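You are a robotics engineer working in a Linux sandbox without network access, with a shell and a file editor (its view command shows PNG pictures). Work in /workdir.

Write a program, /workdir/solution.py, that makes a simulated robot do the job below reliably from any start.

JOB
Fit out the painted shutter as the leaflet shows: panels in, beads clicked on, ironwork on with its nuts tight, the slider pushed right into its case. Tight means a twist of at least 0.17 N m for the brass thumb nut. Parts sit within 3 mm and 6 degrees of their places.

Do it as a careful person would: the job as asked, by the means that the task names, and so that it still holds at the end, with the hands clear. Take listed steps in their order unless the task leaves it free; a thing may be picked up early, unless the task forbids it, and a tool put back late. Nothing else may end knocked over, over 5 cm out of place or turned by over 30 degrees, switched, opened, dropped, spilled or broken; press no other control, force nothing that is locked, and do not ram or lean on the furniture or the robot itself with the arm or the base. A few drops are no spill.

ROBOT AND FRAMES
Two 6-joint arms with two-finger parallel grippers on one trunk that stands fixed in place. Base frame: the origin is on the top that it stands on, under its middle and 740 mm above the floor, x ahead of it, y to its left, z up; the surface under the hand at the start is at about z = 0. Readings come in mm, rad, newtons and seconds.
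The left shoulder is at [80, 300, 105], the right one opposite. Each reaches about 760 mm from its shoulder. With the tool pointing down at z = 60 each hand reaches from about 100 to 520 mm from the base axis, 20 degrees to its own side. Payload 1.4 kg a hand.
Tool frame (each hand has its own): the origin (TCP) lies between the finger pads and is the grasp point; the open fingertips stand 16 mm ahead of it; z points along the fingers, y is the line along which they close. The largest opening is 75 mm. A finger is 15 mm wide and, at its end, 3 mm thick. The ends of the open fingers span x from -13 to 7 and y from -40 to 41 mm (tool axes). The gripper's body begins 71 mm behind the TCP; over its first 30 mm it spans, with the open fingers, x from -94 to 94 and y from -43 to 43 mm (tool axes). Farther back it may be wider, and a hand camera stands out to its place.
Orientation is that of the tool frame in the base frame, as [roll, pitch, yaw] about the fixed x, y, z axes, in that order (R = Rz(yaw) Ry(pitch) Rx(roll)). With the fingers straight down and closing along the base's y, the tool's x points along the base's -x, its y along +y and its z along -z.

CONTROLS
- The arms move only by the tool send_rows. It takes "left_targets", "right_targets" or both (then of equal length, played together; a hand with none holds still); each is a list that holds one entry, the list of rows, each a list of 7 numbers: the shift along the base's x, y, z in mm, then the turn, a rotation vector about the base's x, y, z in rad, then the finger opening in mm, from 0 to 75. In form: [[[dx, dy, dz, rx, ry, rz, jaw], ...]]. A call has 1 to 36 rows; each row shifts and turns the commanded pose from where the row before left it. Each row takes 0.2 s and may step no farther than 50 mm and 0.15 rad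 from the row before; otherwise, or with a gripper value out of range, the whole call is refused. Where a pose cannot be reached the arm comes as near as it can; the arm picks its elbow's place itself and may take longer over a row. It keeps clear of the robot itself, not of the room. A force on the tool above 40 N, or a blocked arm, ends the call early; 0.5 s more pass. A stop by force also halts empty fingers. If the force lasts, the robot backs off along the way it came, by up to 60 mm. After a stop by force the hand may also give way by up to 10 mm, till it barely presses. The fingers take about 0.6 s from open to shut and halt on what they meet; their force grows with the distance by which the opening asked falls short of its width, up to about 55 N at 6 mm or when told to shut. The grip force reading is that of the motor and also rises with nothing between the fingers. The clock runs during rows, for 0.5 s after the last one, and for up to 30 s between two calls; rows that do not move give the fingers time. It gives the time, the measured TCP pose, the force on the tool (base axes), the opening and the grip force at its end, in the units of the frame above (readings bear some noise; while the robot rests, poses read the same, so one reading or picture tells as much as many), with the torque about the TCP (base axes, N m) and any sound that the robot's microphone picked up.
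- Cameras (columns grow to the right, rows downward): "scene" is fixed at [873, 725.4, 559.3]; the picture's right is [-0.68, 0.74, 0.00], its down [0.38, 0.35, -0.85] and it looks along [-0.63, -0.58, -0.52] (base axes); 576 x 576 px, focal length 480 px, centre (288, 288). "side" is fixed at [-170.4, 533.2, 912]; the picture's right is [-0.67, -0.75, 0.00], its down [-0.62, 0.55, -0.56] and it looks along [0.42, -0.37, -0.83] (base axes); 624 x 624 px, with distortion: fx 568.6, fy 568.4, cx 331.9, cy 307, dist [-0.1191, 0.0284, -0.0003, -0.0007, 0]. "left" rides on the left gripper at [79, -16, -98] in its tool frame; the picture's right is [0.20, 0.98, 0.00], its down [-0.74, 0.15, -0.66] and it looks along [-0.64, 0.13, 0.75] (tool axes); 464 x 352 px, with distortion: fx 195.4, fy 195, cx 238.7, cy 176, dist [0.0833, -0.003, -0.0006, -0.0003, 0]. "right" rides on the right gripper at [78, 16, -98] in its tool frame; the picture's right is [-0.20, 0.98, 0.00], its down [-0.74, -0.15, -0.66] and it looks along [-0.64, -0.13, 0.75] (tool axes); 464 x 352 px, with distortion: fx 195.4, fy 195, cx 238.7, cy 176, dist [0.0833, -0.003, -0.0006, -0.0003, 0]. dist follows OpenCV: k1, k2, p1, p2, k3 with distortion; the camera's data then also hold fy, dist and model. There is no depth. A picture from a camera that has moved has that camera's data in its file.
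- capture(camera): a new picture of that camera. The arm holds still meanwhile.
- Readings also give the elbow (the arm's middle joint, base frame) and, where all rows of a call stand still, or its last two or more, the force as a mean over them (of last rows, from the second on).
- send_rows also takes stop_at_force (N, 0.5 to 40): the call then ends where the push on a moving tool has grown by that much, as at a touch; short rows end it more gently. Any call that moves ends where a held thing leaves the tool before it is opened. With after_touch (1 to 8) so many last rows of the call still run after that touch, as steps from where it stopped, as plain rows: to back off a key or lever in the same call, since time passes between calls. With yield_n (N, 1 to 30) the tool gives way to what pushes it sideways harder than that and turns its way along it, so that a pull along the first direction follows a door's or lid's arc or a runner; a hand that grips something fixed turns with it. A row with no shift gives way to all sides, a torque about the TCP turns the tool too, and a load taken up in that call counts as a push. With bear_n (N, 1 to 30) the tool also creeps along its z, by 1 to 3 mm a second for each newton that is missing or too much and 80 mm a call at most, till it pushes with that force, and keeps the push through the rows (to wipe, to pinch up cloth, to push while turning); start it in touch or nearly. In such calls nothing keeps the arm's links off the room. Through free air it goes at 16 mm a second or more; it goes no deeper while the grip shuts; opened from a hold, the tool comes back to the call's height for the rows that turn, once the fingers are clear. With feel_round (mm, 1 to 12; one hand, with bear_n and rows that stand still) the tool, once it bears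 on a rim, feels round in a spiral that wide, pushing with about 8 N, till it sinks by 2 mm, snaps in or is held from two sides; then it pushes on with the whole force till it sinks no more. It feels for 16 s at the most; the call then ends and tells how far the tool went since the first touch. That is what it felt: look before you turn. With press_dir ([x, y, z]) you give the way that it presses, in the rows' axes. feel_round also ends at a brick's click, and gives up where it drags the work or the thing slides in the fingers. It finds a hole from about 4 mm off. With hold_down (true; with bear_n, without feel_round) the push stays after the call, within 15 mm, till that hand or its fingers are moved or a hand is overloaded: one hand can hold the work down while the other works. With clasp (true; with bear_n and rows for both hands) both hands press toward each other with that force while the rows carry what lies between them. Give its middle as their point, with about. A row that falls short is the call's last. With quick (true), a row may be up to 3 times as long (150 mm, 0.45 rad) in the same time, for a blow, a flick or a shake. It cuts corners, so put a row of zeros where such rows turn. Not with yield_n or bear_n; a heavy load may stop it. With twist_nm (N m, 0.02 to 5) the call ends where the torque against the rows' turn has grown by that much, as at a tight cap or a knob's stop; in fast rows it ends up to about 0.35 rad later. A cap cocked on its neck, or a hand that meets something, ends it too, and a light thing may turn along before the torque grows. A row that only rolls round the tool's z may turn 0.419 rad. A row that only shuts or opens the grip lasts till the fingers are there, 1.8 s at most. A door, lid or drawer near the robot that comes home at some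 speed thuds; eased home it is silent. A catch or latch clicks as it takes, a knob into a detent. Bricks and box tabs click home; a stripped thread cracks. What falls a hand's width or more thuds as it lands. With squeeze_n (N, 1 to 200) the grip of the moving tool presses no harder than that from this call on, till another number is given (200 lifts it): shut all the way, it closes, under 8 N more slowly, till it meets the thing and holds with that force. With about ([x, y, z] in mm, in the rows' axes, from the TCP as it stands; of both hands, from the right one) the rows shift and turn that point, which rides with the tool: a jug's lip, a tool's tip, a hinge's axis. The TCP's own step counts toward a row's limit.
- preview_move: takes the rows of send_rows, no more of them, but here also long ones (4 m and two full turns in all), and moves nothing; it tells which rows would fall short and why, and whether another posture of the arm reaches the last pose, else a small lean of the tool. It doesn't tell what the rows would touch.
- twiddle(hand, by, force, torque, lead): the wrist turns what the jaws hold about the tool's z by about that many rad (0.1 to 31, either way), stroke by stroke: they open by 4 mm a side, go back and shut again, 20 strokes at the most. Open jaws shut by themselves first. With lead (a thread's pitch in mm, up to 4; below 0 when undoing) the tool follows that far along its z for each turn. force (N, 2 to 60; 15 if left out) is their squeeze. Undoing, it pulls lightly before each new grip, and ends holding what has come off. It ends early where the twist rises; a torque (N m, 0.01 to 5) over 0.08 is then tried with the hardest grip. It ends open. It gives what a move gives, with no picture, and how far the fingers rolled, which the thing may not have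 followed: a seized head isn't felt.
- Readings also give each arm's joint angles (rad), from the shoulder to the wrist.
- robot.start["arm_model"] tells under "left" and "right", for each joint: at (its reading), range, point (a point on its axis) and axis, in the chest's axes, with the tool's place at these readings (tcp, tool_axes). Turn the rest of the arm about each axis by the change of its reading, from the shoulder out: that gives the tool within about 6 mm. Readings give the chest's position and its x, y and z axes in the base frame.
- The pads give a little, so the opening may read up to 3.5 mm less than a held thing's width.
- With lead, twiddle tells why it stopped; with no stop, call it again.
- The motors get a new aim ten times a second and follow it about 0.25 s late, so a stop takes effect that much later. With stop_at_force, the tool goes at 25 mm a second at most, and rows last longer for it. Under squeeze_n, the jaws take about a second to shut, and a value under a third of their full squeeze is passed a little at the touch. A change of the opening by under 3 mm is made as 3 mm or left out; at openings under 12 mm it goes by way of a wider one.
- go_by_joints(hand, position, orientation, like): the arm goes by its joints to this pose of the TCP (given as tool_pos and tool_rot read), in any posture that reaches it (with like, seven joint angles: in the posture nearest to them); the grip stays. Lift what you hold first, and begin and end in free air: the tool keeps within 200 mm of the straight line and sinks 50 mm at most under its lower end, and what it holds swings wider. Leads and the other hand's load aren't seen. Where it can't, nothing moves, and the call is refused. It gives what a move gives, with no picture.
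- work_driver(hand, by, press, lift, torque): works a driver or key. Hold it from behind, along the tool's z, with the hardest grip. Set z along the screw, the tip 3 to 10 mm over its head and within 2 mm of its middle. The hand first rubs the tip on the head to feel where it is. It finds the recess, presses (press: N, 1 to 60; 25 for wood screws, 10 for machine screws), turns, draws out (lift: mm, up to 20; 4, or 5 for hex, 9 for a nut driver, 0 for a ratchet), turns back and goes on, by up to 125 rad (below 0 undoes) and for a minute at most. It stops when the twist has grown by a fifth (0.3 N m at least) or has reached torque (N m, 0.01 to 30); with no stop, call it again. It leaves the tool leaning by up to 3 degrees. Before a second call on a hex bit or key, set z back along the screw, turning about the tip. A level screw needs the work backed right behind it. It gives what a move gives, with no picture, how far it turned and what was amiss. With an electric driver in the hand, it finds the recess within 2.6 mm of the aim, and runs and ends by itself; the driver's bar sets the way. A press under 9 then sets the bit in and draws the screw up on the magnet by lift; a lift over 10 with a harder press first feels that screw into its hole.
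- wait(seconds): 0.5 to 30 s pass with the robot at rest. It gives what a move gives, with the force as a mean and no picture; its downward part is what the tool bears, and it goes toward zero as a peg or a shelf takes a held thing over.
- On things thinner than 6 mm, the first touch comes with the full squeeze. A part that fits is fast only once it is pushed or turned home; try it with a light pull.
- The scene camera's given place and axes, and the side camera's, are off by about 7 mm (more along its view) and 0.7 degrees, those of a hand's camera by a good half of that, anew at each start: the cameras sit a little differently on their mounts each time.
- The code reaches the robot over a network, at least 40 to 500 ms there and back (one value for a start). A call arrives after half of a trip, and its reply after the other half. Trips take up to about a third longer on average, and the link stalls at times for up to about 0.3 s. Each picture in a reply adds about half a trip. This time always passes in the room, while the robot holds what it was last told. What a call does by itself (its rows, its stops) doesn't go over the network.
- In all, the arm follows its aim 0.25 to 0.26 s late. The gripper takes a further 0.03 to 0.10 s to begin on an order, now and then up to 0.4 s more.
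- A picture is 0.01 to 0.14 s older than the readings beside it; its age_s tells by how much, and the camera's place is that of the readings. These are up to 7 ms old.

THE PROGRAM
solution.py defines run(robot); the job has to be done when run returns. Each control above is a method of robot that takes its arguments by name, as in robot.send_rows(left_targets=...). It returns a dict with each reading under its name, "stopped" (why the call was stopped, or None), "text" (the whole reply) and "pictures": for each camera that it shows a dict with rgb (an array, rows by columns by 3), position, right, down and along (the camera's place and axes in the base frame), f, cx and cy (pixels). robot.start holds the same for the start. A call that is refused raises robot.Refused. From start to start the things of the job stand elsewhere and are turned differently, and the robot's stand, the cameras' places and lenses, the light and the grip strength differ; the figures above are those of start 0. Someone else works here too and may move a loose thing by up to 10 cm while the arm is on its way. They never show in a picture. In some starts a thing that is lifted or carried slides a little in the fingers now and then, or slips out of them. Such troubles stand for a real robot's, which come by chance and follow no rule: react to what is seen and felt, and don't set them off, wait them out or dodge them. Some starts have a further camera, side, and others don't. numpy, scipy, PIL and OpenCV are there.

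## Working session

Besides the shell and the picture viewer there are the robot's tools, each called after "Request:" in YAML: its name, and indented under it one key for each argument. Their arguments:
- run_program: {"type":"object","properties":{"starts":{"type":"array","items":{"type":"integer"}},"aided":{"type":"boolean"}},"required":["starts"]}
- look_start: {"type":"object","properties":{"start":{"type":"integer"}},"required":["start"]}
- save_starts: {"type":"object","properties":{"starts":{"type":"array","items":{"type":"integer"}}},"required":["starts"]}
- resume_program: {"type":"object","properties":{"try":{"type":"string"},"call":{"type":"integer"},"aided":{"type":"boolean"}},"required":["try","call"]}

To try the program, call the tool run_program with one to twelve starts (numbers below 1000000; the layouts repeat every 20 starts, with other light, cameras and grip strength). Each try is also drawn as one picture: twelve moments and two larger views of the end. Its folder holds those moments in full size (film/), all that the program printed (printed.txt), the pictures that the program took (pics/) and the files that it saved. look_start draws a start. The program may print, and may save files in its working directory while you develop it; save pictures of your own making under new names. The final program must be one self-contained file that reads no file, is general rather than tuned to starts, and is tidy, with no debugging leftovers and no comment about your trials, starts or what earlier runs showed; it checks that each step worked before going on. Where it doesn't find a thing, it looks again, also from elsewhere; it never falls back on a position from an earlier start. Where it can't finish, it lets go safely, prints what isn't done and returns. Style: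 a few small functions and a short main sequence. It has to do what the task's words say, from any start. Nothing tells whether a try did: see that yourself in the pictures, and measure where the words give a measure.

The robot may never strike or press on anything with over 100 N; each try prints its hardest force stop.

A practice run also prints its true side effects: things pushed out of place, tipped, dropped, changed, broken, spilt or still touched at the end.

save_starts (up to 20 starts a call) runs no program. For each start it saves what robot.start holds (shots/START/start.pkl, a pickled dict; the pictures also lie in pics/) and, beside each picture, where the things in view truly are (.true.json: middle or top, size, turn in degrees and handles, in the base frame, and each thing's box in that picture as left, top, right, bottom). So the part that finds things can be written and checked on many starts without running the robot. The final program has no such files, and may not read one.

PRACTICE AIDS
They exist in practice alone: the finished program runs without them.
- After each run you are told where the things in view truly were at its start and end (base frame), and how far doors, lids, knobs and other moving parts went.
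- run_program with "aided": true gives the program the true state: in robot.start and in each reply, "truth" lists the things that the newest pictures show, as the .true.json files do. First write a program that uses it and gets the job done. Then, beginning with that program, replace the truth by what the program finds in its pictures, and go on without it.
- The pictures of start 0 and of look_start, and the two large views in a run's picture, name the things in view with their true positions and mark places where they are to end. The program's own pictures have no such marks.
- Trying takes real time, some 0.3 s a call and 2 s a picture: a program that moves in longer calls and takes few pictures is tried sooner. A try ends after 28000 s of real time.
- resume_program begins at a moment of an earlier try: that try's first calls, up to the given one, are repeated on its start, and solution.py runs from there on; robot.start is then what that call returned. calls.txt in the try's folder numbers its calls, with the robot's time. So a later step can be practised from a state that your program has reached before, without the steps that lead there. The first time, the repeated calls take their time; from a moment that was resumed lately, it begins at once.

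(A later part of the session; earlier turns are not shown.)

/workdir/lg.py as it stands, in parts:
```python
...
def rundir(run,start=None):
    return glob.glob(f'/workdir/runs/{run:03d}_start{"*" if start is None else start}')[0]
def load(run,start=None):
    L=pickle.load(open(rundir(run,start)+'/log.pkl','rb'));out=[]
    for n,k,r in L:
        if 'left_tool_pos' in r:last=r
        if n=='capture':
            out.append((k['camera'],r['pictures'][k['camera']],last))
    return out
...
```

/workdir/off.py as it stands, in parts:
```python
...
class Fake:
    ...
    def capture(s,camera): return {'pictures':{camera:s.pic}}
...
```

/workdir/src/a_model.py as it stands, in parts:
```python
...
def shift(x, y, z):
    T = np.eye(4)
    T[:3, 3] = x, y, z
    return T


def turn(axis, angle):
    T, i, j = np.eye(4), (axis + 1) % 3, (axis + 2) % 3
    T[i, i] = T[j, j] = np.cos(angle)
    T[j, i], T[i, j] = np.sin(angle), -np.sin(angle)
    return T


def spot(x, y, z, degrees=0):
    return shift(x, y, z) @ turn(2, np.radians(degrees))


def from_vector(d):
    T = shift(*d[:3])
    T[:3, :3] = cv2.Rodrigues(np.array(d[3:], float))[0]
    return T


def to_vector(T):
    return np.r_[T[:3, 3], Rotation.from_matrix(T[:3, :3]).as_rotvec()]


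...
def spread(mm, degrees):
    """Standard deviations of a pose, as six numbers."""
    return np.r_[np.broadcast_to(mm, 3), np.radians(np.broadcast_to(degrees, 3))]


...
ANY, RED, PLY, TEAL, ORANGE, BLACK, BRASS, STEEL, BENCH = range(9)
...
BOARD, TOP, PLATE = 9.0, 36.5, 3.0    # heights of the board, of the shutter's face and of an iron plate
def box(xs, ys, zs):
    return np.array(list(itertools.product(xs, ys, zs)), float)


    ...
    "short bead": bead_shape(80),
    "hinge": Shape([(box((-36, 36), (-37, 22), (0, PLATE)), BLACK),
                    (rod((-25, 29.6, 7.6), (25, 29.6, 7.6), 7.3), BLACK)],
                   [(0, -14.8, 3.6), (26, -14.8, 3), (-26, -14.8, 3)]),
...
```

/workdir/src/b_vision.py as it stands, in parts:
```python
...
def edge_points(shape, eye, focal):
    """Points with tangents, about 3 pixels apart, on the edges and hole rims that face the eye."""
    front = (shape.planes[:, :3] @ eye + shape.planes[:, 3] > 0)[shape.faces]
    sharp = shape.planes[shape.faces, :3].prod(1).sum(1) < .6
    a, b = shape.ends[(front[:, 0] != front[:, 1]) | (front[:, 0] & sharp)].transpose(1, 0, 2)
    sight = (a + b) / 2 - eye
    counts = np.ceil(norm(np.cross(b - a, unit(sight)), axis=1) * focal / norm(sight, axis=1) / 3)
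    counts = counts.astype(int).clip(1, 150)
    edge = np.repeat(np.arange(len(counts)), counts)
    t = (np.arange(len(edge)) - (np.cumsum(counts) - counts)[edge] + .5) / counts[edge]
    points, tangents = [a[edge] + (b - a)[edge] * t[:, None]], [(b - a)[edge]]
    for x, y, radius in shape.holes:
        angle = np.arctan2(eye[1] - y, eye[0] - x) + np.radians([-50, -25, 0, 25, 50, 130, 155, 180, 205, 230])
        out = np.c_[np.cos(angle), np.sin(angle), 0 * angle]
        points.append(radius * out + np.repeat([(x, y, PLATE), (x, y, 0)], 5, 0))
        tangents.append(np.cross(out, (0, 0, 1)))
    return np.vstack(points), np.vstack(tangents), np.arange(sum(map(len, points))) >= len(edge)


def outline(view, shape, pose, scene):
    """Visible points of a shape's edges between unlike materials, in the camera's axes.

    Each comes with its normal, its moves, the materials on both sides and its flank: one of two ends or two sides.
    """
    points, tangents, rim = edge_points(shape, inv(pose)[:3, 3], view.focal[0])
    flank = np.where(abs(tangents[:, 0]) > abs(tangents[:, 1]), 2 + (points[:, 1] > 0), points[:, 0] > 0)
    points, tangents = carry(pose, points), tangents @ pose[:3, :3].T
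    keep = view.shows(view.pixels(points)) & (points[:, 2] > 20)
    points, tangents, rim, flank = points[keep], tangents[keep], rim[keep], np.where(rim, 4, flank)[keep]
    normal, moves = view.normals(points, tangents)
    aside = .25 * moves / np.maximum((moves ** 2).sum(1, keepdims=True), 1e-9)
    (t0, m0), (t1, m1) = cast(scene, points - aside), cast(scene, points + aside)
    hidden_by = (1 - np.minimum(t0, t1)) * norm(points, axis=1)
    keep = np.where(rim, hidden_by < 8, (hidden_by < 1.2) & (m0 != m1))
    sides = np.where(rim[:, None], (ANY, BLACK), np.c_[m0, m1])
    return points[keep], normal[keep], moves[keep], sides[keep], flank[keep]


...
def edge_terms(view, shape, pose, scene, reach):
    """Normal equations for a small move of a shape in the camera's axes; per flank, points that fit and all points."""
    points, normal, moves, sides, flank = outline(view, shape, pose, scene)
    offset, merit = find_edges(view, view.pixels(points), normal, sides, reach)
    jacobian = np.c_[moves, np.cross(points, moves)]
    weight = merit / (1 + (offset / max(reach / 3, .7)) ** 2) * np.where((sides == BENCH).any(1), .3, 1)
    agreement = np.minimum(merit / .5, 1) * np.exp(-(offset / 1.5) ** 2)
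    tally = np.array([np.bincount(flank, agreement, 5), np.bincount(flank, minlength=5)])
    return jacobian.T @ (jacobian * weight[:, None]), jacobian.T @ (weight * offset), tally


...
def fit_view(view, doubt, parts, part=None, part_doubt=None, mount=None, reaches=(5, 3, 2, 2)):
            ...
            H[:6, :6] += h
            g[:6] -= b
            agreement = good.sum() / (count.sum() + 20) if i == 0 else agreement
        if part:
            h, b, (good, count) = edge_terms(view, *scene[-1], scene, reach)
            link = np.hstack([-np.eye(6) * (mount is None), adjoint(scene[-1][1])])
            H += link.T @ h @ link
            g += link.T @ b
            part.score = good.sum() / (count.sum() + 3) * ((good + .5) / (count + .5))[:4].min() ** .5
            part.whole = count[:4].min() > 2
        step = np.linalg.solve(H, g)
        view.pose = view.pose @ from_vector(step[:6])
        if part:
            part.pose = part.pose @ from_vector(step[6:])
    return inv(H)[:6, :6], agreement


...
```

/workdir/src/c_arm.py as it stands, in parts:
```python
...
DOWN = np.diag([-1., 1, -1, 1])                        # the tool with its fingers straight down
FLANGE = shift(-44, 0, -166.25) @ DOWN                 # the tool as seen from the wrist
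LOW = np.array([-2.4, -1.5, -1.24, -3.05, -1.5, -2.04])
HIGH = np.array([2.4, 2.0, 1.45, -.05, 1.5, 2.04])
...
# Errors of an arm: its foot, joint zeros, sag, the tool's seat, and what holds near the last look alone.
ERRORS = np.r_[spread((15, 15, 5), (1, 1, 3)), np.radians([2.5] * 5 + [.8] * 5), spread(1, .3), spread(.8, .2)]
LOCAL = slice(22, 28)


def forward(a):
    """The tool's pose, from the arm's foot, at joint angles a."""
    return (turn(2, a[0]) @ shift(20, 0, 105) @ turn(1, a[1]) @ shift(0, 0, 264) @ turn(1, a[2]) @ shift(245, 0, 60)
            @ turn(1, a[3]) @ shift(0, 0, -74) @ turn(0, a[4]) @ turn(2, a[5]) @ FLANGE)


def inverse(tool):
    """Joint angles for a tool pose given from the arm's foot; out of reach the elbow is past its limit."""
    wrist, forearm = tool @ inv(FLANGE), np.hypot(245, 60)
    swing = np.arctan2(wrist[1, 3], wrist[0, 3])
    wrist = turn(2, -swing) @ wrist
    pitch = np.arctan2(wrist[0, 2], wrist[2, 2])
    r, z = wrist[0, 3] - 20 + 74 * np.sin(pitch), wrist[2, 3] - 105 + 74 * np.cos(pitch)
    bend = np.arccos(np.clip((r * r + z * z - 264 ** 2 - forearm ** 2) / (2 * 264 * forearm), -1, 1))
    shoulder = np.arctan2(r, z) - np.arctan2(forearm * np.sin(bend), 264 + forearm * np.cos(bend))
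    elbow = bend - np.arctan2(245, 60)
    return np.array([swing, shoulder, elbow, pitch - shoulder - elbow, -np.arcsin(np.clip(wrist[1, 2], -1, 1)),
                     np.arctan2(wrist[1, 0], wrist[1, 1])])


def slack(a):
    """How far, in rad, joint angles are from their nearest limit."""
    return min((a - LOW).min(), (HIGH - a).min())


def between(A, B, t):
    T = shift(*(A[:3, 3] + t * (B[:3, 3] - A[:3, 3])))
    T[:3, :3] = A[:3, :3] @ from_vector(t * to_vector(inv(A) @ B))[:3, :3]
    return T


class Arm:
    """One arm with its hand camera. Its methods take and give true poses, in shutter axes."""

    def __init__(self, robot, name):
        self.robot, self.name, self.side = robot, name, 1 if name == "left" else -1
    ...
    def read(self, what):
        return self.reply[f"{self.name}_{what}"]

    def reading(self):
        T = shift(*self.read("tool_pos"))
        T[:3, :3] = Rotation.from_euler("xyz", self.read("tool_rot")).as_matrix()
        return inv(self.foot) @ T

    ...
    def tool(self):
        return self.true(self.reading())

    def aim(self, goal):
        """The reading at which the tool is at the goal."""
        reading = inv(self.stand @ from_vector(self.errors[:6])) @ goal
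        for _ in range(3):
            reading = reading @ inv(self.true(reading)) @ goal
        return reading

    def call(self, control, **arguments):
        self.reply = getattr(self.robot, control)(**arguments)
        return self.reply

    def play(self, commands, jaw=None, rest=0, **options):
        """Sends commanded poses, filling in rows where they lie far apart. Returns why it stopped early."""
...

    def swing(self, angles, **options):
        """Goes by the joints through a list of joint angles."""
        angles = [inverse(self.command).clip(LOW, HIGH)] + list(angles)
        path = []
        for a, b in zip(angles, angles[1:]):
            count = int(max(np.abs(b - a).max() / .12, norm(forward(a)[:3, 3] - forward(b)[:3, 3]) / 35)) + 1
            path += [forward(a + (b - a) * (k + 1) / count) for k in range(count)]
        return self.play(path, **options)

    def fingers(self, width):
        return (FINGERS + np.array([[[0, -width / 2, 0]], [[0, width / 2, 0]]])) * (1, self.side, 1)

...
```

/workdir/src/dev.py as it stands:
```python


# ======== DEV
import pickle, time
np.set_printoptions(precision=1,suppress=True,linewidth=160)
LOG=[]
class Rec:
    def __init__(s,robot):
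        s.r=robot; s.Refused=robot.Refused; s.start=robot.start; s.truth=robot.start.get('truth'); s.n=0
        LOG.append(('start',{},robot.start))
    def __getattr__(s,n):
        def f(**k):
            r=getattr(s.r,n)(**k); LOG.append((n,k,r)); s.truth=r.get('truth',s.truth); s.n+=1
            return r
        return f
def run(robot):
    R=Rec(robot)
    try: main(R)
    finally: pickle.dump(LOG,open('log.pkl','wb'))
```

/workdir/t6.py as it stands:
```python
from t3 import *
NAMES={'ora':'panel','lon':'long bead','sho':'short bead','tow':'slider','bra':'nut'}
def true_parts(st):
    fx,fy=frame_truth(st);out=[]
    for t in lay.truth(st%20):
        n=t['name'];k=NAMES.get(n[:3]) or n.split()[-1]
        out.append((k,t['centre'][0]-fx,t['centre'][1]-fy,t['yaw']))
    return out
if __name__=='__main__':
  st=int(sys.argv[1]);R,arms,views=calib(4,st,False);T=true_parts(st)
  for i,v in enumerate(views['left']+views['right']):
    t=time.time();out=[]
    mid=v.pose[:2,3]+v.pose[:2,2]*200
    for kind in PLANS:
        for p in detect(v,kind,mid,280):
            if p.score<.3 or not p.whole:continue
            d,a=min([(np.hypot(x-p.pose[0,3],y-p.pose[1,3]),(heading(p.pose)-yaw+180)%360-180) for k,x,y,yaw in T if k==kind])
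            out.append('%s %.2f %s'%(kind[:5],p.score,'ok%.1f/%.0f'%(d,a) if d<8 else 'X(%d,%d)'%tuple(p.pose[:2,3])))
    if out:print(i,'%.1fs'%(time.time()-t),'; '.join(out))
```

View /workdir/v/a.png

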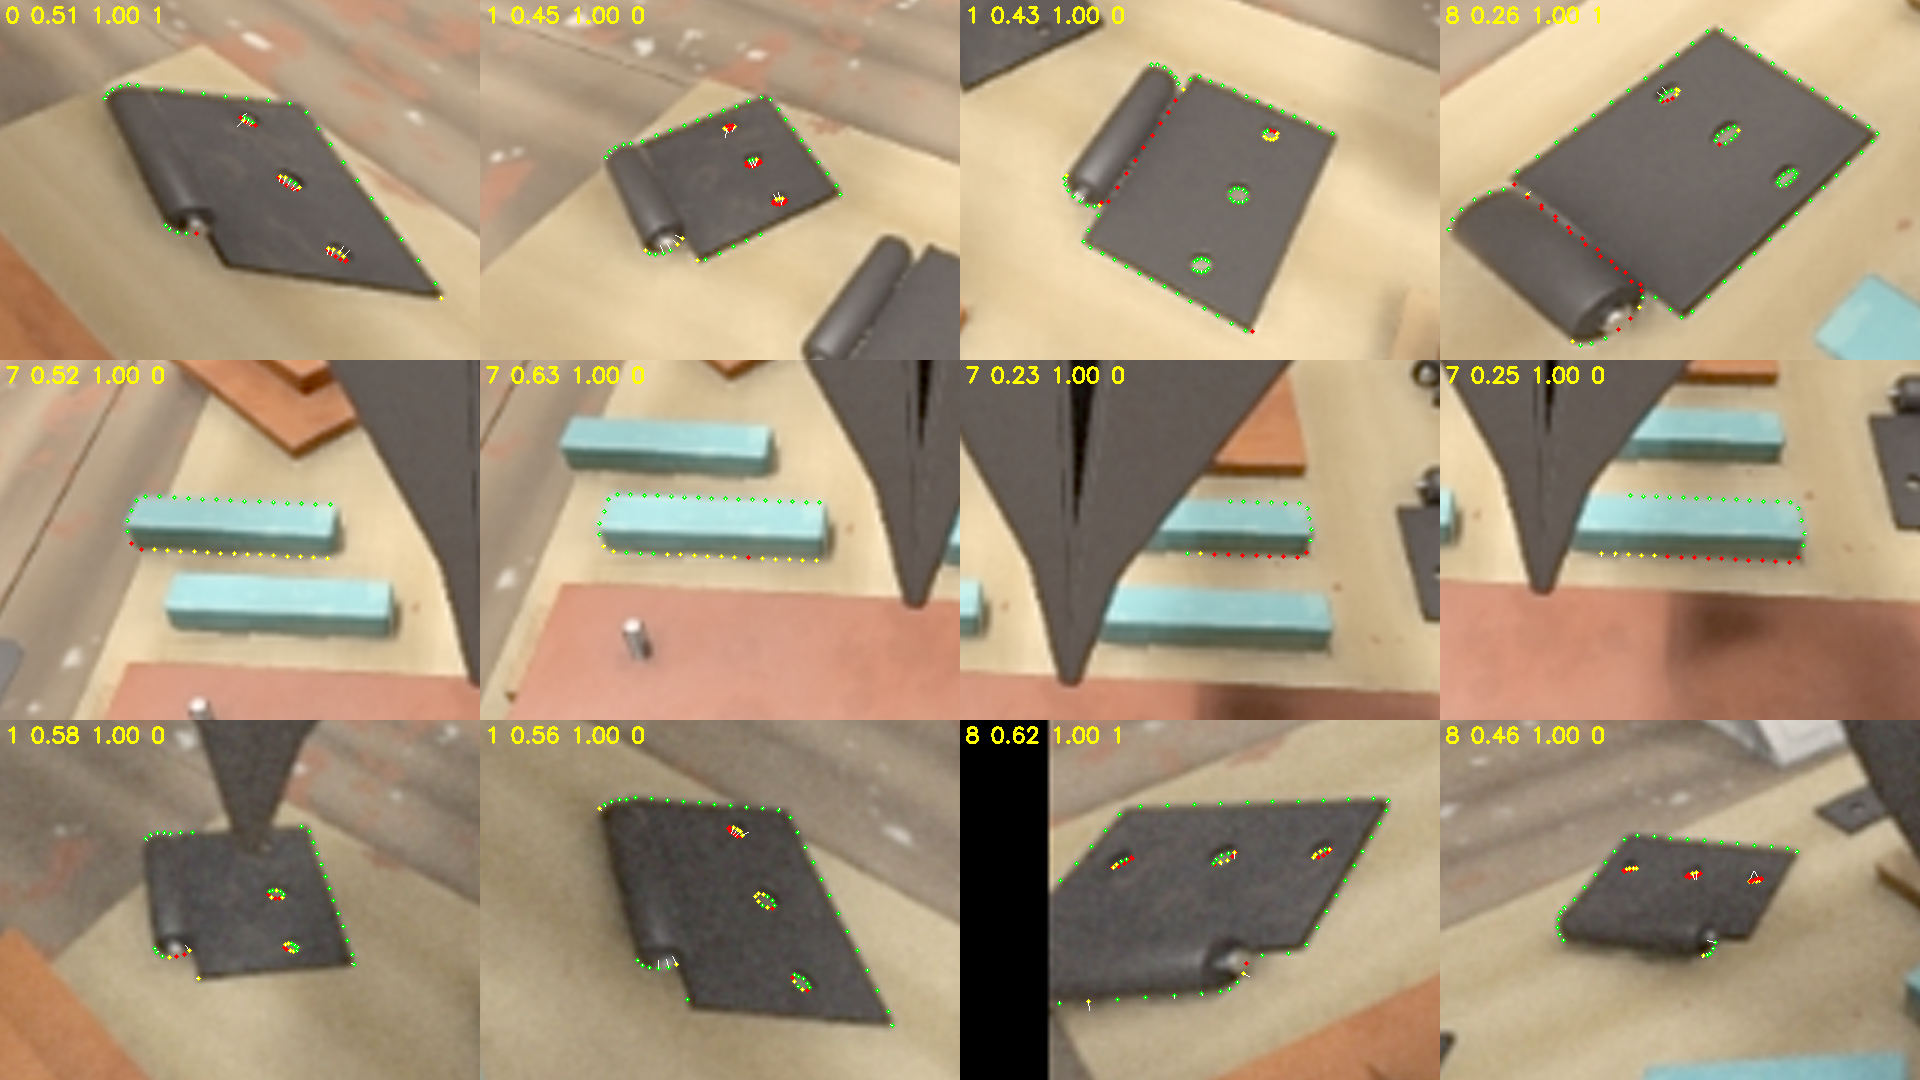

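```bash
cd /workdir && python - <<'E'
s=open('src/b_vision.py').read()
s=s.replace("aside = .25 * moves","aside = .5 * moves")
s=s.replace('''    hidden_by = (1 - np.minimum(t0, t1)) * norm(points, axis=1)
    keep = np.where(rim, hidden_by < 8, (hidden_by < 1.2) & (m0 != m1))''','''    hidden_by = (1 - np.maximum(t0, t1)) * norm(points, axis=1)
    keep = np.where(rim, hidden_by < 8, (hidden_by < 2.5) & (m0 != m1))''')
s=s.replace('''    for x, y, radius in shape.holes:
''','''    for x, y, radius in shape.holes:
        sight = eye - (x, y, 0)
        if focal * (2 * radius * sight[2] - PLATE * norm(sight[:2])) / (sight @ sight) < 3.5:
            continue
''')
s=s.replace('''    Each comes with its normal, its moves, the materials on both sides and its flank: one of two ends or two sides.''','''    Each comes with its normal, its moves, the materials on both sides and its flank: 0 or 1 at the ends, else 2.''')
s=s.replace("flank = np.where(abs(tangents[:, 0]) > abs(tangents[:, 1]), 2 + (points[:, 1] > 0), points[:, 0] > 0)","flank = np.where(rim | (abs(tangents[:, 0]) > abs(tangents[:, 1])), 2, points[:, 0] > 0)")
s=s.replace("np.where(rim, 4, flank)[keep]","flank[keep]").replace("np.bincount(flank, agreement, 5), np.bincount(flank, minlength=5)","np.bincount(flank, agreement, 3), np.bincount(flank, minlength=3)")
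s=s.replace("[:4].min() ** .5","[:2].min() ** .5").replace("count[:4].min() > 2","count[:2].min() > 1")
s=s.replace("np.minimum(merit / .5, 1)","np.minimum(merit / .4, 1)")
open('src/b_vision.py','w').write(s)
s=open('src/a_model.py').read()
s=s.replace('''(box((-36, 36), (-37, 22), (0, PLATE)), BLACK),
''','''(box((-36, 36), (-37, 22), (0, PLATE)), BLACK), (box((-25, 25), (22, 29), (0, PLATE)), BLACK),
''')
open('src/a_model.py','w').write(s)
E
for i in 11 0 5; do python t6.py $i | cut -c1-260; echo; done
```

```text
0 1.8s panel 0.93 ok0.8/180; panel 0.82 ok0.7/-0; hinge 0.79 ok2.1/-0; hinge 0.76 ok4.0/92; hinge 0.37 ok0.9/-180
1 2.4s panel 0.95 ok0.8/180; hinge 0.87 ok1.5/0; hinge 0.78 ok1.6/-0; hinge 0.61 ok4.5/91; hinge 0.39 ok3.2/179; hinge 0.39 ok1.7/-177; handl 0.88 ok1.1/180
2 2.4s short 0.35 X(119,-275); case 0.86 ok0.4/0; case 0.83 ok0.3/-180; handl 0.87 ok0.3/180
3 2.7s panel 0.39 X(72,-78); long  0.74 ok0.2/-180; long  0.70 ok0.3/180; long  0.62 ok0.2/-180; short 0.51 X(-25,-334); short 0.46 X(-25,-276); short 0.43 X(71,-333); short 0.40 X(22,-276); short 0.39 X(23,-333); short 0.35 X(71,-280); hinge 0.34 X(200,-57); 
4 2.4s long  0.42 ok0.6/-180; short 0.40 X(23,-333); short 0.39 X(71,-311); short 0.36 X(23,-281); short 0.36 X(119,-277); short 0.35 X(71,-280)
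5 2.3s short 0.42 X(70,-276)
6 2.2s panel 0.34 X(77,-135); long  0.79 ok1.8/180; long  0.71 ok1.0/180; short 0.47 X(23,-272); short 0.32 X(70,-275); short 0.31 X(118,-274)
7 2.5s short 0.66 ok0.5/90; short 0.53 ok1.5/89; hinge 0.91 ok0.8/0; hinge 0.79 ok0.9/-0; hinge 0.48 ok1.3/180; hinge 0.48 ok3.8/91; hinge 0.46 ok4.1/-179
8 2.3s short 0.90 ok0.4/90; short 0.84 ok0.9/90; short 0.79 ok0.7/90; hinge 0.79 ok1.3/0; hinge 0.49 ok1.6/180; handl 0.79 ok0.2/180
9 2.3s panel 0.89 ok0.4/0; short 0.78 ok1.8/90; short 0.63 ok0.2/90
12 2.2s long  0.77 ok0.2/180; long  0.74 ok0.2/180; short 0.38 X(70,-333); short 0.37 X(118,-333); case 0.92 ok1.0/-0; case 0.51 ok0.9/180; nut 0.87 X(133,-431); nut 0.85 X(87,-418); slide 0.80 ok0.2/0
13 2.3s long  0.62 ok3.2/179; short 0.30 X(20,-276)
14 2.1s long  0.89 ok0.8/180; long  0.89 ok0.8/179; long  0.75 ok0.7/180; nut 0.86 X(132,-431); nut 0.84 X(86,-417); nut 0.79 X(-25,-417); nut 0.77 X(25,-431); slide 0.82 ok0.9/-0
15 2.3s nut 0.85 X(-26,-417); nut 0.84 X(23,-430); nut 0.63 X(83,-416)
16 2.6s long  0.80 ok1.6/179; long  0.69 ok1.3/180; long  0.57 ok0.8/179; short 0.41 X(22,-277); short 0.35 X(69,-331); short 0.33 X(117,-332); short 0.32 X(70,-277); short 0.30 X(-25,-334); case 0.89 ok0.7/-0; case 0.50 ok0.8/179; nut 0.35 ok1.3/-158
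17 2.0s nut 0.82 X(85,-418); nut 0.75 X(130,-432); nut 0.64 X(25,-431)
18 1.8s short 0.48 X(-24,-278); nut 0.86 X(-24,-422); nut 0.70 X(130,-437); nut 0.34 ok3.8/-159; slide 0.34 X(163,-448)

1 2.6s panel 0.94 ok0.5/-0; hinge 0.82 ok1.7/-0; hinge 0.81 ok1.7/0; hinge 0.74 ok1.8/92; hinge 0.65 ok2.7/92; hinge 0.47 ok1.6/-179; hinge 0.42 ok0.5/-94; hinge 0.37 ok1.0/-90; hinge 0.32 ok5.1/-179
2 2.0s short 0.62 ok0.3/90; hinge 0.82 ok0.9/-0; hinge 0.45 ok0.6/179; hinge 0.40 ok4.3/91; hinge 0.31 X(170,-53); case 0.82 ok0.7/0; case 0.70 ok0.4/-180; handl 0.85 ok0.3/180
3 2.4s long  0.87 ok0.4/-180; long  0.83 ok0.4/-180; long  0.74 ok1.7/-180; short 0.46 X(23,-315); short 0.45 X(71,-316); short 0.45 X(-24,-314); short 0.42 X(-24,-277); short 0.38 X(23,-277); hinge 0.45 X(192,-57); hinge 0.43 X(191,-141); hinge 0.37 X(171,-57
4 1.9s handl 0.69 ok0.7/180
7 2.4s panel 0.94 ok1.8/-1; long  0.34 X(46,285); short 0.80 ok2.0/90; short 0.76 ok2.0/90; short 0.72 ok2.3/88; short 0.61 ok2.1/90; hinge 0.77 ok1.7/-0; hinge 0.38 ok5.1/91; hinge 0.36 ok1.9/180
8 2.4s panel 0.94 ok0.8/-0; short 0.83 ok0.3/90; short 0.82 ok0.3/90; short 0.66 ok0.3/90; hinge 0.81 ok1.3/-0; hinge 0.75 ok3.1/92; hinge 0.70 ok2.3/1; hinge 0.56 ok3.0/91; hinge 0.47 ok2.2/-177; hinge 0.45 ok4.0/-86; hinge 0.44 ok4.4/-97; hinge 0.37 ok2.6/-1
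11 1.7s short 0.31 X(119,-333); nut 0.82 X(143,-417); nut 0.81 X(88,-418); nut 0.73 X(32,-418); slide 0.76 ok0.4/-0
12 2.1s panel 0.31 X(74,-107); long  0.91 ok0.2/-180; long  0.88 ok0.3/-180; long  0.79 ok0.4/180; case 0.87 ok0.5/-0; case 0.49 ok0.7/-180; nut 0.87 X(87,-417); nut 0.86 X(143,-417); slide 0.85 ok0.3/0
13 2.3s hinge 0.38 X(191,-151); hinge 0.32 X(192,-150); case 0.93 ok1.0/-0; case 0.48 ok1.2/-180
14 1.8s short 0.33 X(70,-276)
15 2.2s panel 0.38 X(-99,-83); long  0.78 ok0.6/180; long  0.67 ok0.7/-179; short 0.45 X(-25,-315); short 0.43 X(22,-334); short 0.36 X(-25,-280); short 0.36 X(71,-334); short 0.34 X(70,-276)
17 2.4s short 0.37 X(-24,-333); nut 0.87 X(87,-418); nut 0.79 X(142,-417); nut 0.74 ok0.5/-72; nut 0.68 X(31,-417)
18 2.2s short 0.33 X(-24,-276); nut 0.85 X(87,-419); nut 0.83 X(143,-420); nut 0.82 X(31,-420); nut 0.67 X(-81,-449); nut 0.50 ok1.8/-71; slide 0.33 X(100,-400)

2 2.5s short 0.77 ok0.6/90; hinge 0.79 ok1.5/-0; hinge 0.78 ok1.6/1; hinge 0.46 ok2.4/-180; hinge 0.44 ok3.9/91; hinge 0.43 ok3.2/-87
3 2.4s panel 0.88 ok0.5/180; short 0.63 ok0.7/89; hinge 0.83 ok1.4/-0; hinge 0.78 ok1.3/1; hinge 0.56 ok3.2/90; hinge 0.41 ok3.2/180; hinge 0.31 ok0.2/90
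4 2.2s panel 0.91 ok0.2/180; panel 0.55 ok1.5/-0; short 0.64 ok1.9/90; short 0.57 ok1.4/89; hinge 0.73 ok1.0/1; hinge 0.41 ok0.7/90
5 2.1s panel 0.88 ok0.4/-180; panel 0.84 ok1.2/-0; short 0.31 ok3.6/89
6 2.0s panel 0.89 ok2.0/-180; short 0.54 ok1.5/90; short 0.49 ok5.5/87; short 0.46 ok1.9/90
8 2.1s panel 0.65 ok4.6/-0
10 2.0s nut 0.90 X(-23,-417); nut 0.89 X(88,-417); nut 0.88 X(32,-417); nut 0.82 X(160,-446); nut 0.80 ok0.5/41
11 2.8s long  0.92 ok0.2/-180; long  0.88 ok0.1/-180; long  0.81 ok0.1/-180; long  0.78 ok0.3/180; short 0.47 X(-24,-334); short 0.36 X(22,-276); short 0.33 X(22,-334); case 0.92 ok0.5/0; case 0.57 ok0.7/-180; nut 0.89 X(160,-448); nut 0.89 X(88,-418); nut 0.8
12 2.6s short 0.90 ok0.2/90; hinge 0.84 ok0.5/-0; hinge 0.46 ok3.5/-179; case 0.87 ok0.4/-0; case 0.74 ok0.3/-180; handl 0.84 ok0.3/-180
13 2.3s panel 0.94 ok0.4/-0; panel 0.77 ok7.4/86; short 0.86 ok0.4/90; short 0.82 ok0.4/90; short 0.80 ok0.3/90; hinge 0.87 ok1.0/-0; hinge 0.76 ok3.5/91; hinge 0.54 ok3.1/-88; hinge 0.50 ok3.9/-180; hinge 0.34 X(158,383); handl 0.69 ok6.2/-177; handl 0.31 X(-
14 1.9s panel 0.88 ok0.9/-180; short 0.90 ok0.5/90; short 0.65 ok1.3/90; handl 0.76 ok0.4/-180
15 2.3s panel 0.38 X(-98,128); panel 0.37 X(-98,64); short 0.53 ok0.9/90; short 0.53 ok0.8/90
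16 2.1s short 0.68 ok0.5/90; short 0.51 ok5.6/87
17 2.4s long  0.64 ok0.7/-180; short 0.37 X(119,-333); short 0.35 X(71,-326); short 0.33 X(70,-280); slide 0.74 ok0.5/-0
18 2.3s case 0.93 ok0.6/0; case 0.51 ok0.5/-179
19 2.0s nut 0.82 ok0.2/41
```

```bash
cd /workdir && python - <<'E'
s=open('src/c_arm.py').read()
a=s.index('def inverse');b=s.index('def between')
s=s[:a]+'''def inverse(tool):
    """Joint angles for tool poses given from the arm's foot; out of reach the elbow is past its limit."""
    x, y, up, _ = np.moveaxis(tool @ inv(FLANGE), (-2, -1), (0, 1))
    swing, forearm = np.arctan2(y[3], x[3]), np.hypot(245, 60)
    out, aside = np.cos(swing) * x + np.sin(swing) * y, np.cos(swing) * y - np.sin(swing) * x
    pitch = np.arctan2(out[2], up[2])
    r, z = out[3] - 20 + 74 * np.sin(pitch), up[3] - 105 + 74 * np.cos(pitch)
    bend = np.arccos(np.clip((r * r + z * z - 264 ** 2 - forearm ** 2) / (2 * 264 * forearm), -1, 1))
    shoulder = np.arctan2(r, z) - np.arctan2(forearm * np.sin(bend), 264 + forearm * np.cos(bend))
    elbow = bend - np.arctan2(245, 60)
    return np.stack([swing, shoulder, elbow, pitch - shoulder - elbow, -np.arcsin(np.clip(aside[2], -1, 1)),
                     np.arctan2(aside[0], aside[1])], -1)


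def slack(a):
    """How far, in rad, joint angles are from their nearest limit."""
    return np.minimum(a - LOW, HIGH - a).min(-1)


def joint_path(corners, step=.12):
    """Joint angles in even steps from the first corner through the others."""
    path = []
    for a, b in zip(corners, corners[1:]):
        count = int(max(np.abs(b - a).max() / step, norm(forward(a)[:3, 3] - forward(b)[:3, 3]) / (290 * step))) + 1
        path += [a + (b - a) * (k + 1) / count for k in range(count)]
    return path


'''+s[b:]
a=s.index('    def swing');b=s.index('    def fingers')
s=s[:a]+'''    def angles(self, goals):
        """Roughly, the joint readings at which the tool is at the goals."""
        return inverse(inv(self.stand @ from_vector(self.errors[:6])) @ goals) - np.r_[0, self.errors[6:11]]

    def leaned(self, goal):
        """The goal, leaned outward as little as brings it within reach."""
        x, y = goal[:2, 3] - self.stand[:2, 3]
        pivot = spot(*goal[:3, 3], np.degrees(np.arctan2(y, x)))
        choices = np.array([pivot @ turn(1, -lean) @ inv(pivot) @ goal for lean in np.arange(0, .9, .02)])
        return choices[slack(self.angles(choices)).clip(max=.03).argmax()]

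    def toward(self, goal):
        """The command that takes the tool to the goal if it goes on trailing as it does now."""
        return self.command @ inv(self.reading()) @ self.aim(goal)

    def move(self, goal, **options):
        return self.play([self.toward(goal)], **options)

    def miss(self, goal):
        """How far the fingertips, and points 50 mm from them, are from the goal."""
        return norm(to_vector(inv(self.tool()) @ goal) * (1, 1, 1, 50, 50, 50))

    def settle(self, goal, within=.5, tries=5):
        """Brings the tool exactly to the goal in free air; a fading shiver frees the joints of their friction."""
        for _ in range(tries):
            if self.miss(goal) < within:
                break
            a = inverse(self.toward(goal))
            self.play([forward(a + SHIVER * k) for k in np.repeat([0, 1, -.85, .7, -.55, .4, -.25, .1, 0], 2)])
        return self.miss(goal)

'''+s[b:]
s=s.replace("LOW = np.array([-2.4, -1.5, -1.24, -3.05, -1.5, -2.04])","LOW = np.array([-2.4, -1.5, -1.0, -3.05, -1.5, -2.04])")
s=s.replace("spread((15, 15, 5), (1, 1, 3)), np.radians([2.5] * 5 + [.8] * 5)","spread((25, 25, 5), (1, 1, 3)), np.radians([2.5] * 4 + [4] + [.8] * 5)")
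s=s.replace("LOCAL = slice(22, 28)\n","LOCAL = slice(22, 28)\nSHIVER = np.array([.008, .008, -.01, .012, .012, .025])\n")
open('src/c_arm.py','w').write(s)
E
cat > exp/e4.py <<'E'
def main(R):
    rng=np.random.default_rng(1)
    arm=Arm(R,'right');arm.call('wait',seconds=.5)
    global SHIVER
    S0=SHIVER.copy()
    for base in (shift(400,50,110)@DOWN,shift(230,100,110)@turn(2,1.3)@DOWN):
      for scale in (0,1,2):
        SHIVER=S0*scale
        arm.play([base@shift(20,20,-20)]);arm.play([base]);out=[]
        for k in range(4):
            goal=arm.foot@base@from_vector(rng.normal(size=6)*spread(1.5,.5))
            out.append(' '.join('%.1f'%arm.settle(goal,0,1) for _ in range(4)))
        print(scale,' | '.join(out))
      g=arm.tool();SHIVER=S0
      o=[]
      for dz in (10,10,10,-10,-10):
          g=shift(0,0,-dz)@g;arm.move(g);o.append(to_vector(inv(shift(*g[:3,3]))@arm.tool()@inv(g)@shift(*g[:3,3]))*(1,1,1,57,57,57))
      print(np.array(o[:4]).round(1).tolist())
E
cat > mk.sh <<'E'
#!/bin/sh
cd /workdir; cat src/a_model.py src/b_vision.py src/c_arm.py $(ls src/d_*.py src/e_*.py 2>/dev/null) src/dev.py "$@" > solution.py && python -c "import solution"
E
chmod +x mk.sh; ./mk.sh exp/e4.py
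```

```text
(no output)
```

Request:
run_program:
  starts: [1,2,3]

```text
start 1: the program ran to its end; ended at 362 s after 119 calls; force stops 0; side effects: none; picture: runs/005_start1/film.png
truly, at the start (base frame, mm): orange shutter panel middle [239.0, 397.0, 20.0], turned -90.0 degrees; orange shutter panel middle [361.0, 397.0, 20.0], turned -90.0 degrees; black shutter hinge middle [475.0, 443.0, 17.0], turned -69.0 degrees; black shutter hinge middle [482.0, 302.0, 17.0], turned -90.0 degrees; black bow handle middle [479.0, 127.0, 31.0], turned -89.0 degrees; black tower bolt case middle [512.0, -89.0, 18.0], turned -90.0 degrees; tower bolt slider middle [512.0, -302.0, 26.0], turned -90.0 degrees; long teal bead strip middle [302.0, -290.0, 16.0], turned -90.0 degrees; long teal bead strip middle [350.0, -290.0, 16.0], turned -90.0 degrees; long teal bead strip middle [398.0, -290.0, 16.0], turned -90.0 degrees; long teal bead strip middle [446.0, -290.0, 16.0], turned -90.0 degrees; short teal bead strip middle [239.0, 305.0, 16.0], turned -90.0 degrees; short teal bead strip middle [126.0, 217.0, 7.0], turned 2.0 degrees; short teal bead strip middle [361.0, 305.0, 16.0], turned -90.0 degrees; short teal bead strip middle [361.0, 258.0, 16.0], turned -90.0 degrees; brass thumb nut middle [233.0, -347.0, 19.0], turned -36.0 degrees
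truly, at the end (base frame, mm): orange shutter panel middle [239.0, 397.0, 20.0], turned -90.0 degrees; orange shutter panel middle [361.0, 397.0, 20.0], turned -90.0 degrees; black shutter hinge middle [475.0, 443.0, 17.0], turned -69.0 degrees; black shutter hinge middle [482.0, 302.0, 17.0], turned -90.0 degrees; black bow handle middle [479.0, 127.0, 31.0], turned -89.0 degrees; black tower bolt case middle [512.0, -89.0, 18.0], turned -90.0 degrees; tower bolt slider middle [512.0, -302.0, 26.0], turned -90.0 degrees; long teal bead strip middle [302.0, -290.0, 16.0], turned -90.0 degrees; long teal bead strip middle [350.0, -290.0, 16.0], turned -90.0 degrees; long teal bead strip middle [398.0, -290.0, 16.0], turned -90.0 degrees; long teal bead strip middle [446.0, -290.0, 16.0], turned -90.0 degrees; short teal bead strip middle [239.0, 305.0, 16.0], turned -90.0 degrees; short teal bead strip middle [126.0, 217.0, 7.0], turned 2.0 degrees; short teal bead strip middle [361.0, 305.0, 16.0], turned -90.0 degrees; short teal bead strip middle [361.0, 258.0, 16.0], turned -90.0 degrees; brass thumb nut middle [233.0, -347.0, 19.0], turned -36.0 degrees
0 2.8 2.8 1.5 1.5 | 1.9 0.5 0.6 0.6 | 2.8 2.8 1.6 1.6 | 1.4 3.4 3.4 3.4
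1 2.4 2.7 2.6 2.5 | 2.3 1.2 1.6 0.7 | 0.5 0.5 1.3 0.9 | 1.4 1.5 0.8 2.3
2 3.5 2.7 4.7 5.6 | 1.7 0.9 1.3 0.7 | 4.1 5.6 6.3 5.3 | 4.4 4.7 3.8 3.6
[[-0.3, -0.7, 1.5, -0.1, -0.1, -0.1], [-0.3, -0.4, -0.3, -0.1, -0.1, -0.1], [-0.2, -0.2, -1.0, -0.0, 0.1, 0.0], [0.7, 0.7, 0.5, 0.1, -0.3, -0.0]]
0 0.9 1.9 0.7 0.3 | 1.0 1.8 0.7 0.7 | 1.5 1.1 0.6 1.0 | 0.6 0.6 0.9 1.0
1 1.9 0.6 0.8 1.6 | 1.1 0.7 0.6 1.1 | 1.3 0.8 0.3 0.6 | 0.7 0.6 0.9 1.1
2 1.7 0.9 0.4 0.7 | 0.7 0.4 0.9 0.6 | 0.3 1.2 1.7 0.9 | 0.7 1.3 0.9 1.5
[[-0.3, -0.3, 2.2, -0.0, -0.1, -0.0], [0.2, 0.1, 0.1, -0.0, -0.0, -0.0], [0.0, 0.4, 0.0, -0.1, 0.2, 0.1], [-0.1, -0.6, -1.9, -0.2, 0.2, 0.0]]

start 2: the program ran to its end; ended at 317 s after 119 calls; force stops 0; side effects: none; picture: runs/005_start2/film.png
truly, at the start (base frame, mm): orange shutter panel middle [239.0, 447.0, 20.0], turned -90.0 degrees; orange shutter panel middle [361.0, 447.0, 20.0], turned -90.0 degrees; black shutter hinge middle [490.0, 493.0, 17.0], turned -97.0 degrees; black shutter hinge middle [476.0, 370.0, 17.0], turned 118.0 degrees; black bow handle middle [501.0, 170.0, 31.0], turned 99.0 degrees; black tower bolt case middle [512.0, -39.0, 18.0], turned -90.0 degrees; tower bolt slider middle [504.0, -242.0, 26.0], turned 69.0 degrees; long teal bead strip middle [302.0, -240.0, 16.0], turned -90.0 degrees; long teal bead strip middle [350.0, -240.0, 16.0], turned -90.0 degrees; long teal bead strip middle [398.0, -240.0, 16.0], turned -90.0 degrees; long teal bead strip middle [446.0, -240.0, 16.0], turned -90.0 degrees; short teal bead strip middle [219.0, 331.0, 16.0], turned 17.0 degrees; short teal bead strip middle [164.0, 187.0, 9.0], turned -153.0 degrees; short teal bead strip middle [361.0, 355.0,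 16.0], turned -90.0 degrees; short teal bead strip middle [350.0, 306.0, 16.0], turned 83.0 degrees; brass thumb nut middle [247.0, -307.0, 19.0], turned -143.0 degrees
truly, at the end (base frame, mm): orange shutter panel middle [239.0, 447.0, 20.0], turned -90.0 degrees; orange shutter panel middle [361.0, 447.0, 20.0], turned -90.0 degrees; black shutter hinge middle [490.0, 493.0, 17.0], turned -97.0 degrees; black shutter hinge middle [476.0, 370.0, 17.0], turned 118.0 degrees; black bow handle middle [501.0, 170.0, 31.0], turned 99.0 degrees; black tower bolt case middle [512.0, -39.0, 18.0], turned -90.0 degrees; tower bolt slider middle [504.0, -242.0, 26.0], turned 69.0 degrees; long teal bead strip middle [302.0, -240.0, 16.0], turned -90.0 degrees; long teal bead strip middle [350.0, -240.0, 16.0], turned -90.0 degrees; long teal bead strip middle [398.0, -240.0, 16.0], turned -90.0 degrees; long teal bead strip middle [446.0, -240.0, 16.0], turned -90.0 degrees; short teal bead strip middle [219.0, 331.0, 16.0], turned 17.0 degrees; short teal bead strip middle [164.0, 187.0, 9.0], turned -153.0 degrees; short teal bead strip middle [361.0, 355.0, 16.0], turned -90.0 degrees; short teal bead strip middle [350.0, 306.0, 16.0], turned 83.0 degrees; brass thumb nut middle [247.0, -307.0, 19.0], turned -143.0 degrees
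0 2.1 3.0 3.0 3.8 | 4.2 4.2 4.2 5.4 | 5.4 5.3 3.3 5.4 | 4.6 4.6 5.5 5.8
1 10.0 8.0 6.4 5.4 | 4.8 4.8 3.8 3.5 | 1.3 2.6 2.6 1.4 | 2.6 3.0 2.7 2.5
2 7.7 5.8 4.3 4.2 | 3.9 2.3 6.4 2.5 | 5.5 3.1 3.0 4.1 | 4.6 5.2 5.6 5.6
[[-7.3, -0.8, 0.9, -0.2, 1.9, 0.0], [0.2, 0.2, 0.8, 0.1, 0.1, -0.2], [0.6, -0.1, -0.3, 0.1, 0.1, -0.3], [0.2, 0.2, -0.9, 0.1, -0.3, 0.1]]
0 1.1 2.0 0.3 1.0 | 0.7 0.8 0.8 0.6 | 0.8 0.5 0.4 0.4 | 1.2 1.0 0.5 0.5
1 1.9 1.1 0.7 0.5 | 0.6 0.6 0.8 0.7 | 0.9 1.2 0.9 1.4 | 0.9 0.7 0.8 0.6
2 2.8 1.2 1.3 1.3 | 0.8 0.8 0.7 0.8 | 0.9 0.9 0.9 0.6 | 0.5 0.9 0.9 1.6
[[0.9, -0.1, 0.6, 0.1, -0.0, -0.1], [0.1, 0.3, 0.5, 0.0, 0.0, 0.0], [0.4, 0.4, -0.5, 0.1, -0.0, 0.0], [0.0, 0.1, -1.6, 0.0, 0.1, -0.1]]

start 3: the program ran to its end; ended at 355 s after 119 calls; force stops 0; side effects: none; picture: runs/005_start3/film.png
truly, at the start (base frame, mm): orange shutter panel middle [241.0, 449.0, 20.0], turned -7.0 degrees; orange shutter panel middle [361.0, 497.0, 20.0], turned -90.0 degrees; black shutter hinge middle [522.0, 512.0, 17.0], turned 76.0 degrees; black shutter hinge middle [482.0, 402.0, 17.0], turned -90.0 degrees; black bow handle middle [512.0, 220.0, 31.0], turned -90.0 degrees; black tower bolt case middle [506.0, -73.0, 18.0], turned -85.0 degrees; tower bolt slider middle [510.0, -262.0, 26.0], turned -87.0 degrees; long teal bead strip middle [302.0, -190.0, 16.0], turned -90.0 degrees; long teal bead strip middle [350.0, -190.0, 16.0], turned -90.0 degrees; long teal bead strip middle [398.0, -190.0, 16.0], turned -90.0 degrees; long teal bead strip middle [446.0, -190.0, 16.0], turned -90.0 degrees; short teal bead strip middle [156.0, 298.0, 12.0], turned -29.0 degrees; short teal bead strip middle [239.0, 358.0, 16.0], turned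 -90.0 degrees; short teal bead strip middle [437.0, 560.0, 16.0], turned 14.0 degrees; short teal bead strip middle [361.0, 358.0, 16.0], turned -90.0 degrees; brass thumb nut middle [219.0, -271.0, 19.0], turned -87.0 degrees
truly, at the end (base frame, mm): orange shutter panel middle [241.0, 449.0, 20.0], turned -7.0 degrees; orange shutter panel middle [361.0, 497.0, 20.0], turned -90.0 degrees; black shutter hinge middle [522.0, 512.0, 17.0], turned 76.0 degrees; black shutter hinge middle [482.0, 402.0, 17.0], turned -90.0 degrees; black bow handle middle [512.0, 220.0, 31.0], turned -90.0 degrees; black tower bolt case middle [506.0, -73.0, 18.0], turned -85.0 degrees; tower bolt slider middle [510.0, -262.0, 26.0], turned -87.0 degrees; long teal bead strip middle [302.0, -190.0, 16.0], turned -90.0 degrees; long teal bead strip middle [350.0, -190.0, 16.0], turned -90.0 degrees; long teal bead strip middle [398.0, -190.0, 16.0], turned -90.0 degrees; long teal bead strip middle [446.0, -190.0, 16.0], turned -90.0 degrees; short teal bead strip middle [156.0, 298.0, 12.0], turned -29.0 degrees; short teal bead strip middle [239.0, 358.0, 16.0], turned -90.0 degrees; short teal bead strip middle [437.0, 560.0, 16.0], turned 14.0 degrees; short teal bead strip middle [361.0, 358.0, 16.0], turned -90.0 degrees; brass thumb nut middle [219.0, -271.0, 19.0], turned -87.0 degrees
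0 1.1 3.8 3.8 2.4 | 3.2 1.7 1.7 2.1 | 3.4 2.5 2.5 4.8 | 4.2 4.2 4.3 4.4
1 5.9 4.9 3.9 3.8 | 3.7 3.2 0.7 2.5 | 1.3 0.8 0.8 1.3 | 2.0 2.4 2.1 0.9
2 5.7 4.6 1.8 1.7 | 1.9 1.0 0.7 1.0 | 3.8 2.2 2.4 2.6 | 3.0 2.4 4.6 2.7
[[-3.5, -0.5, -2.0, -0.1, 1.1, 0.0], [0.4, 0.2, -0.8, -0.0, -0.1, -0.0], [1.0, 0.2, 0.8, -0.0, -0.1, -0.0], [-0.1, 0.0, -0.2, -0.0, -0.1, -0.0]]
0 0.9 1.6 0.6 0.5 | 0.4 0.3 0.9 1.1 | 1.7 0.5 0.2 0.2 | 1.1 0.5 0.8 0.5
1 2.3 1.3 0.6 1.0 | 1.3 0.9 0.7 0.4 | 0.8 0.5 0.9 0.8 | 0.3 0.3 0.5 0.8
2 3.6 0.8 0.8 0.4 | 0.6 0.9 0.6 0.9 | 1.2 0.6 1.3 1.4 | 0.6 0.3 1.0 0.6
[[-0.3, 0.2, 0.8, -0.0, -0.1, 0.0], [0.1, 0.4, 0.9, -0.1, 0.0, 0.0], [0.7, 0.3, 0.2, -0.0, -0.1, 0.0], [0.9, -0.4, -2.9, -0.1, 0.0, -0.1]]
```

```bash
cd /workdir && cat > t5.py <<'E'
from off import *
np.set_printoptions(precision=2,suppress=True,linewidth=170)
st=0
L=pickle.load(open(lg.rundir(4,st)+'/log.pkl','rb'));R=Fake(L[0][2]);arm=Arm(R,'left');D=[];J=[]
print([k for k in L[1][2]]);print(L[5][2]['text'][:700] if 'text' in L[5][2] else '')
for n,k,r in L[1:]:
    if 'left_tool_pos' in r: arm.reply=r
    if n=='capture' and k['camera']=='left':
        R.pic=r['pictures']['left'];v=arm.capture();D.append(to_vector(inv(v.reading)@arm.reading())*(1,1,1,1000,1000,1000))
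print(np.array(D).std(0),np.array(D).mean(0));print(arm.read('tool_pos'),arm.read('tool_rot'),R.pic['position'],R.pic['along'])
L=pickle.load(open(lg.rundir(5,1)+'/log.pkl','rb'));R=Fake(L[0][2]);arm=Arm(R,'right');cmd=arm.command.copy();rows=[]
for n,k,r in L[1:]:
    if 'right_targets' in k:
        for row in k['right_targets'][0]:
            cmd[:3,3]+=row[:3];cmd[:3,:3]=cv2.Rodrigues(np.array(row[3:6]))[0]@cmd[:3,:3]
        arm.reply=r
        if 'out of reach' in r['text']: cmd=arm.reading();print('oor')
        rows.append(np.r_[inverse(cmd),inverse(arm.reading())]*1000)
rows=np.array(rows);np.set_printoptions(precision=1)
for x in rows[61:77]:print(x[:6]-rows[61,6:],x[6:]-rows[61,6:])
print(inverse(shift(400,50,110)@DOWN)*1000)
E
python t5.py
```

```text
['stopped', 'text', 'time_s', 'left_tool_pos', 'left_tool_rot', 'left_force', 'left_moment', 'left_gripper_width', 'left_grip_force', 'left_joint angles', 'left_elbow', 'right_tool_pos', 'right_tool_rot', 'right_force', 'right_moment', 'right_gripper_width', 'right_grip_force', 'right_joint angles', 'right_elbow', "left joints allow a turn about the tool's z of", 'chest position', 'chest axes', 'pictures']
taken
[0.29 0.15 0.31 0.82 0.68 0.47] [ 0.19 -0.22  0.21  0.52  0.04  0.64]
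[169.6, 581.4, 167.9] [-3.141, 0.152, -1.945] [242.3 455.7 245.8] [-0.62  0.22 -0.75]
oor
oor
oor
oor
oor
oor
oor
oor
oor
oor
oor
oor
oor
oor
oor
oor
oor
oor
oor
oor
oor
oor
oor
oor
oor
[12.9 10.1 -0.6  0.7 -2.3 -0.1] [0. 0. 0. 0. 0. 0.]
[16.6  8.7  2.2  1.3 -6.  -1.4] [ 9.1 -4.2 10.7 -4.3 -4.9 -2.1]
[11.2 11.5 -5.7  6.2 -4.8 -0.7] [ 4.1 -0.2  1.9 -1.  -3.5  0.9]
[10.7 10.3 -4.8  7.8 -5.  -2.9] [ 4.4 -2.3  2.8  0.2 -3.5  0.6]
[-4.7  9.9 -2.3  3.2  6.9  7.4] [-7.6  2.  -1.2 -0.   0.7  2.6]
[-8.3  5.4  4.2 -1.1 14.8 15.7] [-10.8  -5.6  13.3  -7.7   7.2   9.8]
[-8.6  8.5 -3.9  2.2 16.3 16.9] [-11.8  -5.1   5.8  -6.3   7.1   9.7]
[-8.  11.  -4.4  4.1 17.7 18.2] [-11.8  -5.1   5.8  -6.3   7.1   9.7]
[ -1.6  19.1 -16.1  25.6   7.7  -0.6] [-7.9  8.8 -9.9 16.7  6.   2.9]
[  0.9  13.4 -12.1  24.2  -1.1 -12.8] [-5.4  4.  -7.3 16.8  3.9 -6.6]
[  1.   12.6 -10.8  22.7  -7.9 -15.6] [ -6.6   7.3 -11.5  21.3  -2.4 -10.4]
[  2.2   8.4  -5.3  16.7  -8.3 -14.4] [ -4.1   2.1  -5.3  18.3  -4.6 -11.9]
[ 3.3 13.5 -6.  14.9 -8.8  9.5] [-3.4  3.9 -4.8 14.3 -6.2  9.5]
[ 3.7 16.7 -7.1 17.1 -7.5 12.1] [-3.4  3.9 -4.8 14.3 -6.2  9.5]
[ 4.1 20.  -8.2 19.4 -6.3 14.7] [-0.8  9.3 -4.3 14.2 -7.5  7.8]
[  1.9  17.9 -10.   21.7  -3.8  19. ] [-3.1  9.9 -5.3 14.6 -7.5 13.1]
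[ 112.1  750.3 -718.4  -32.    -0.  -112.1]
```

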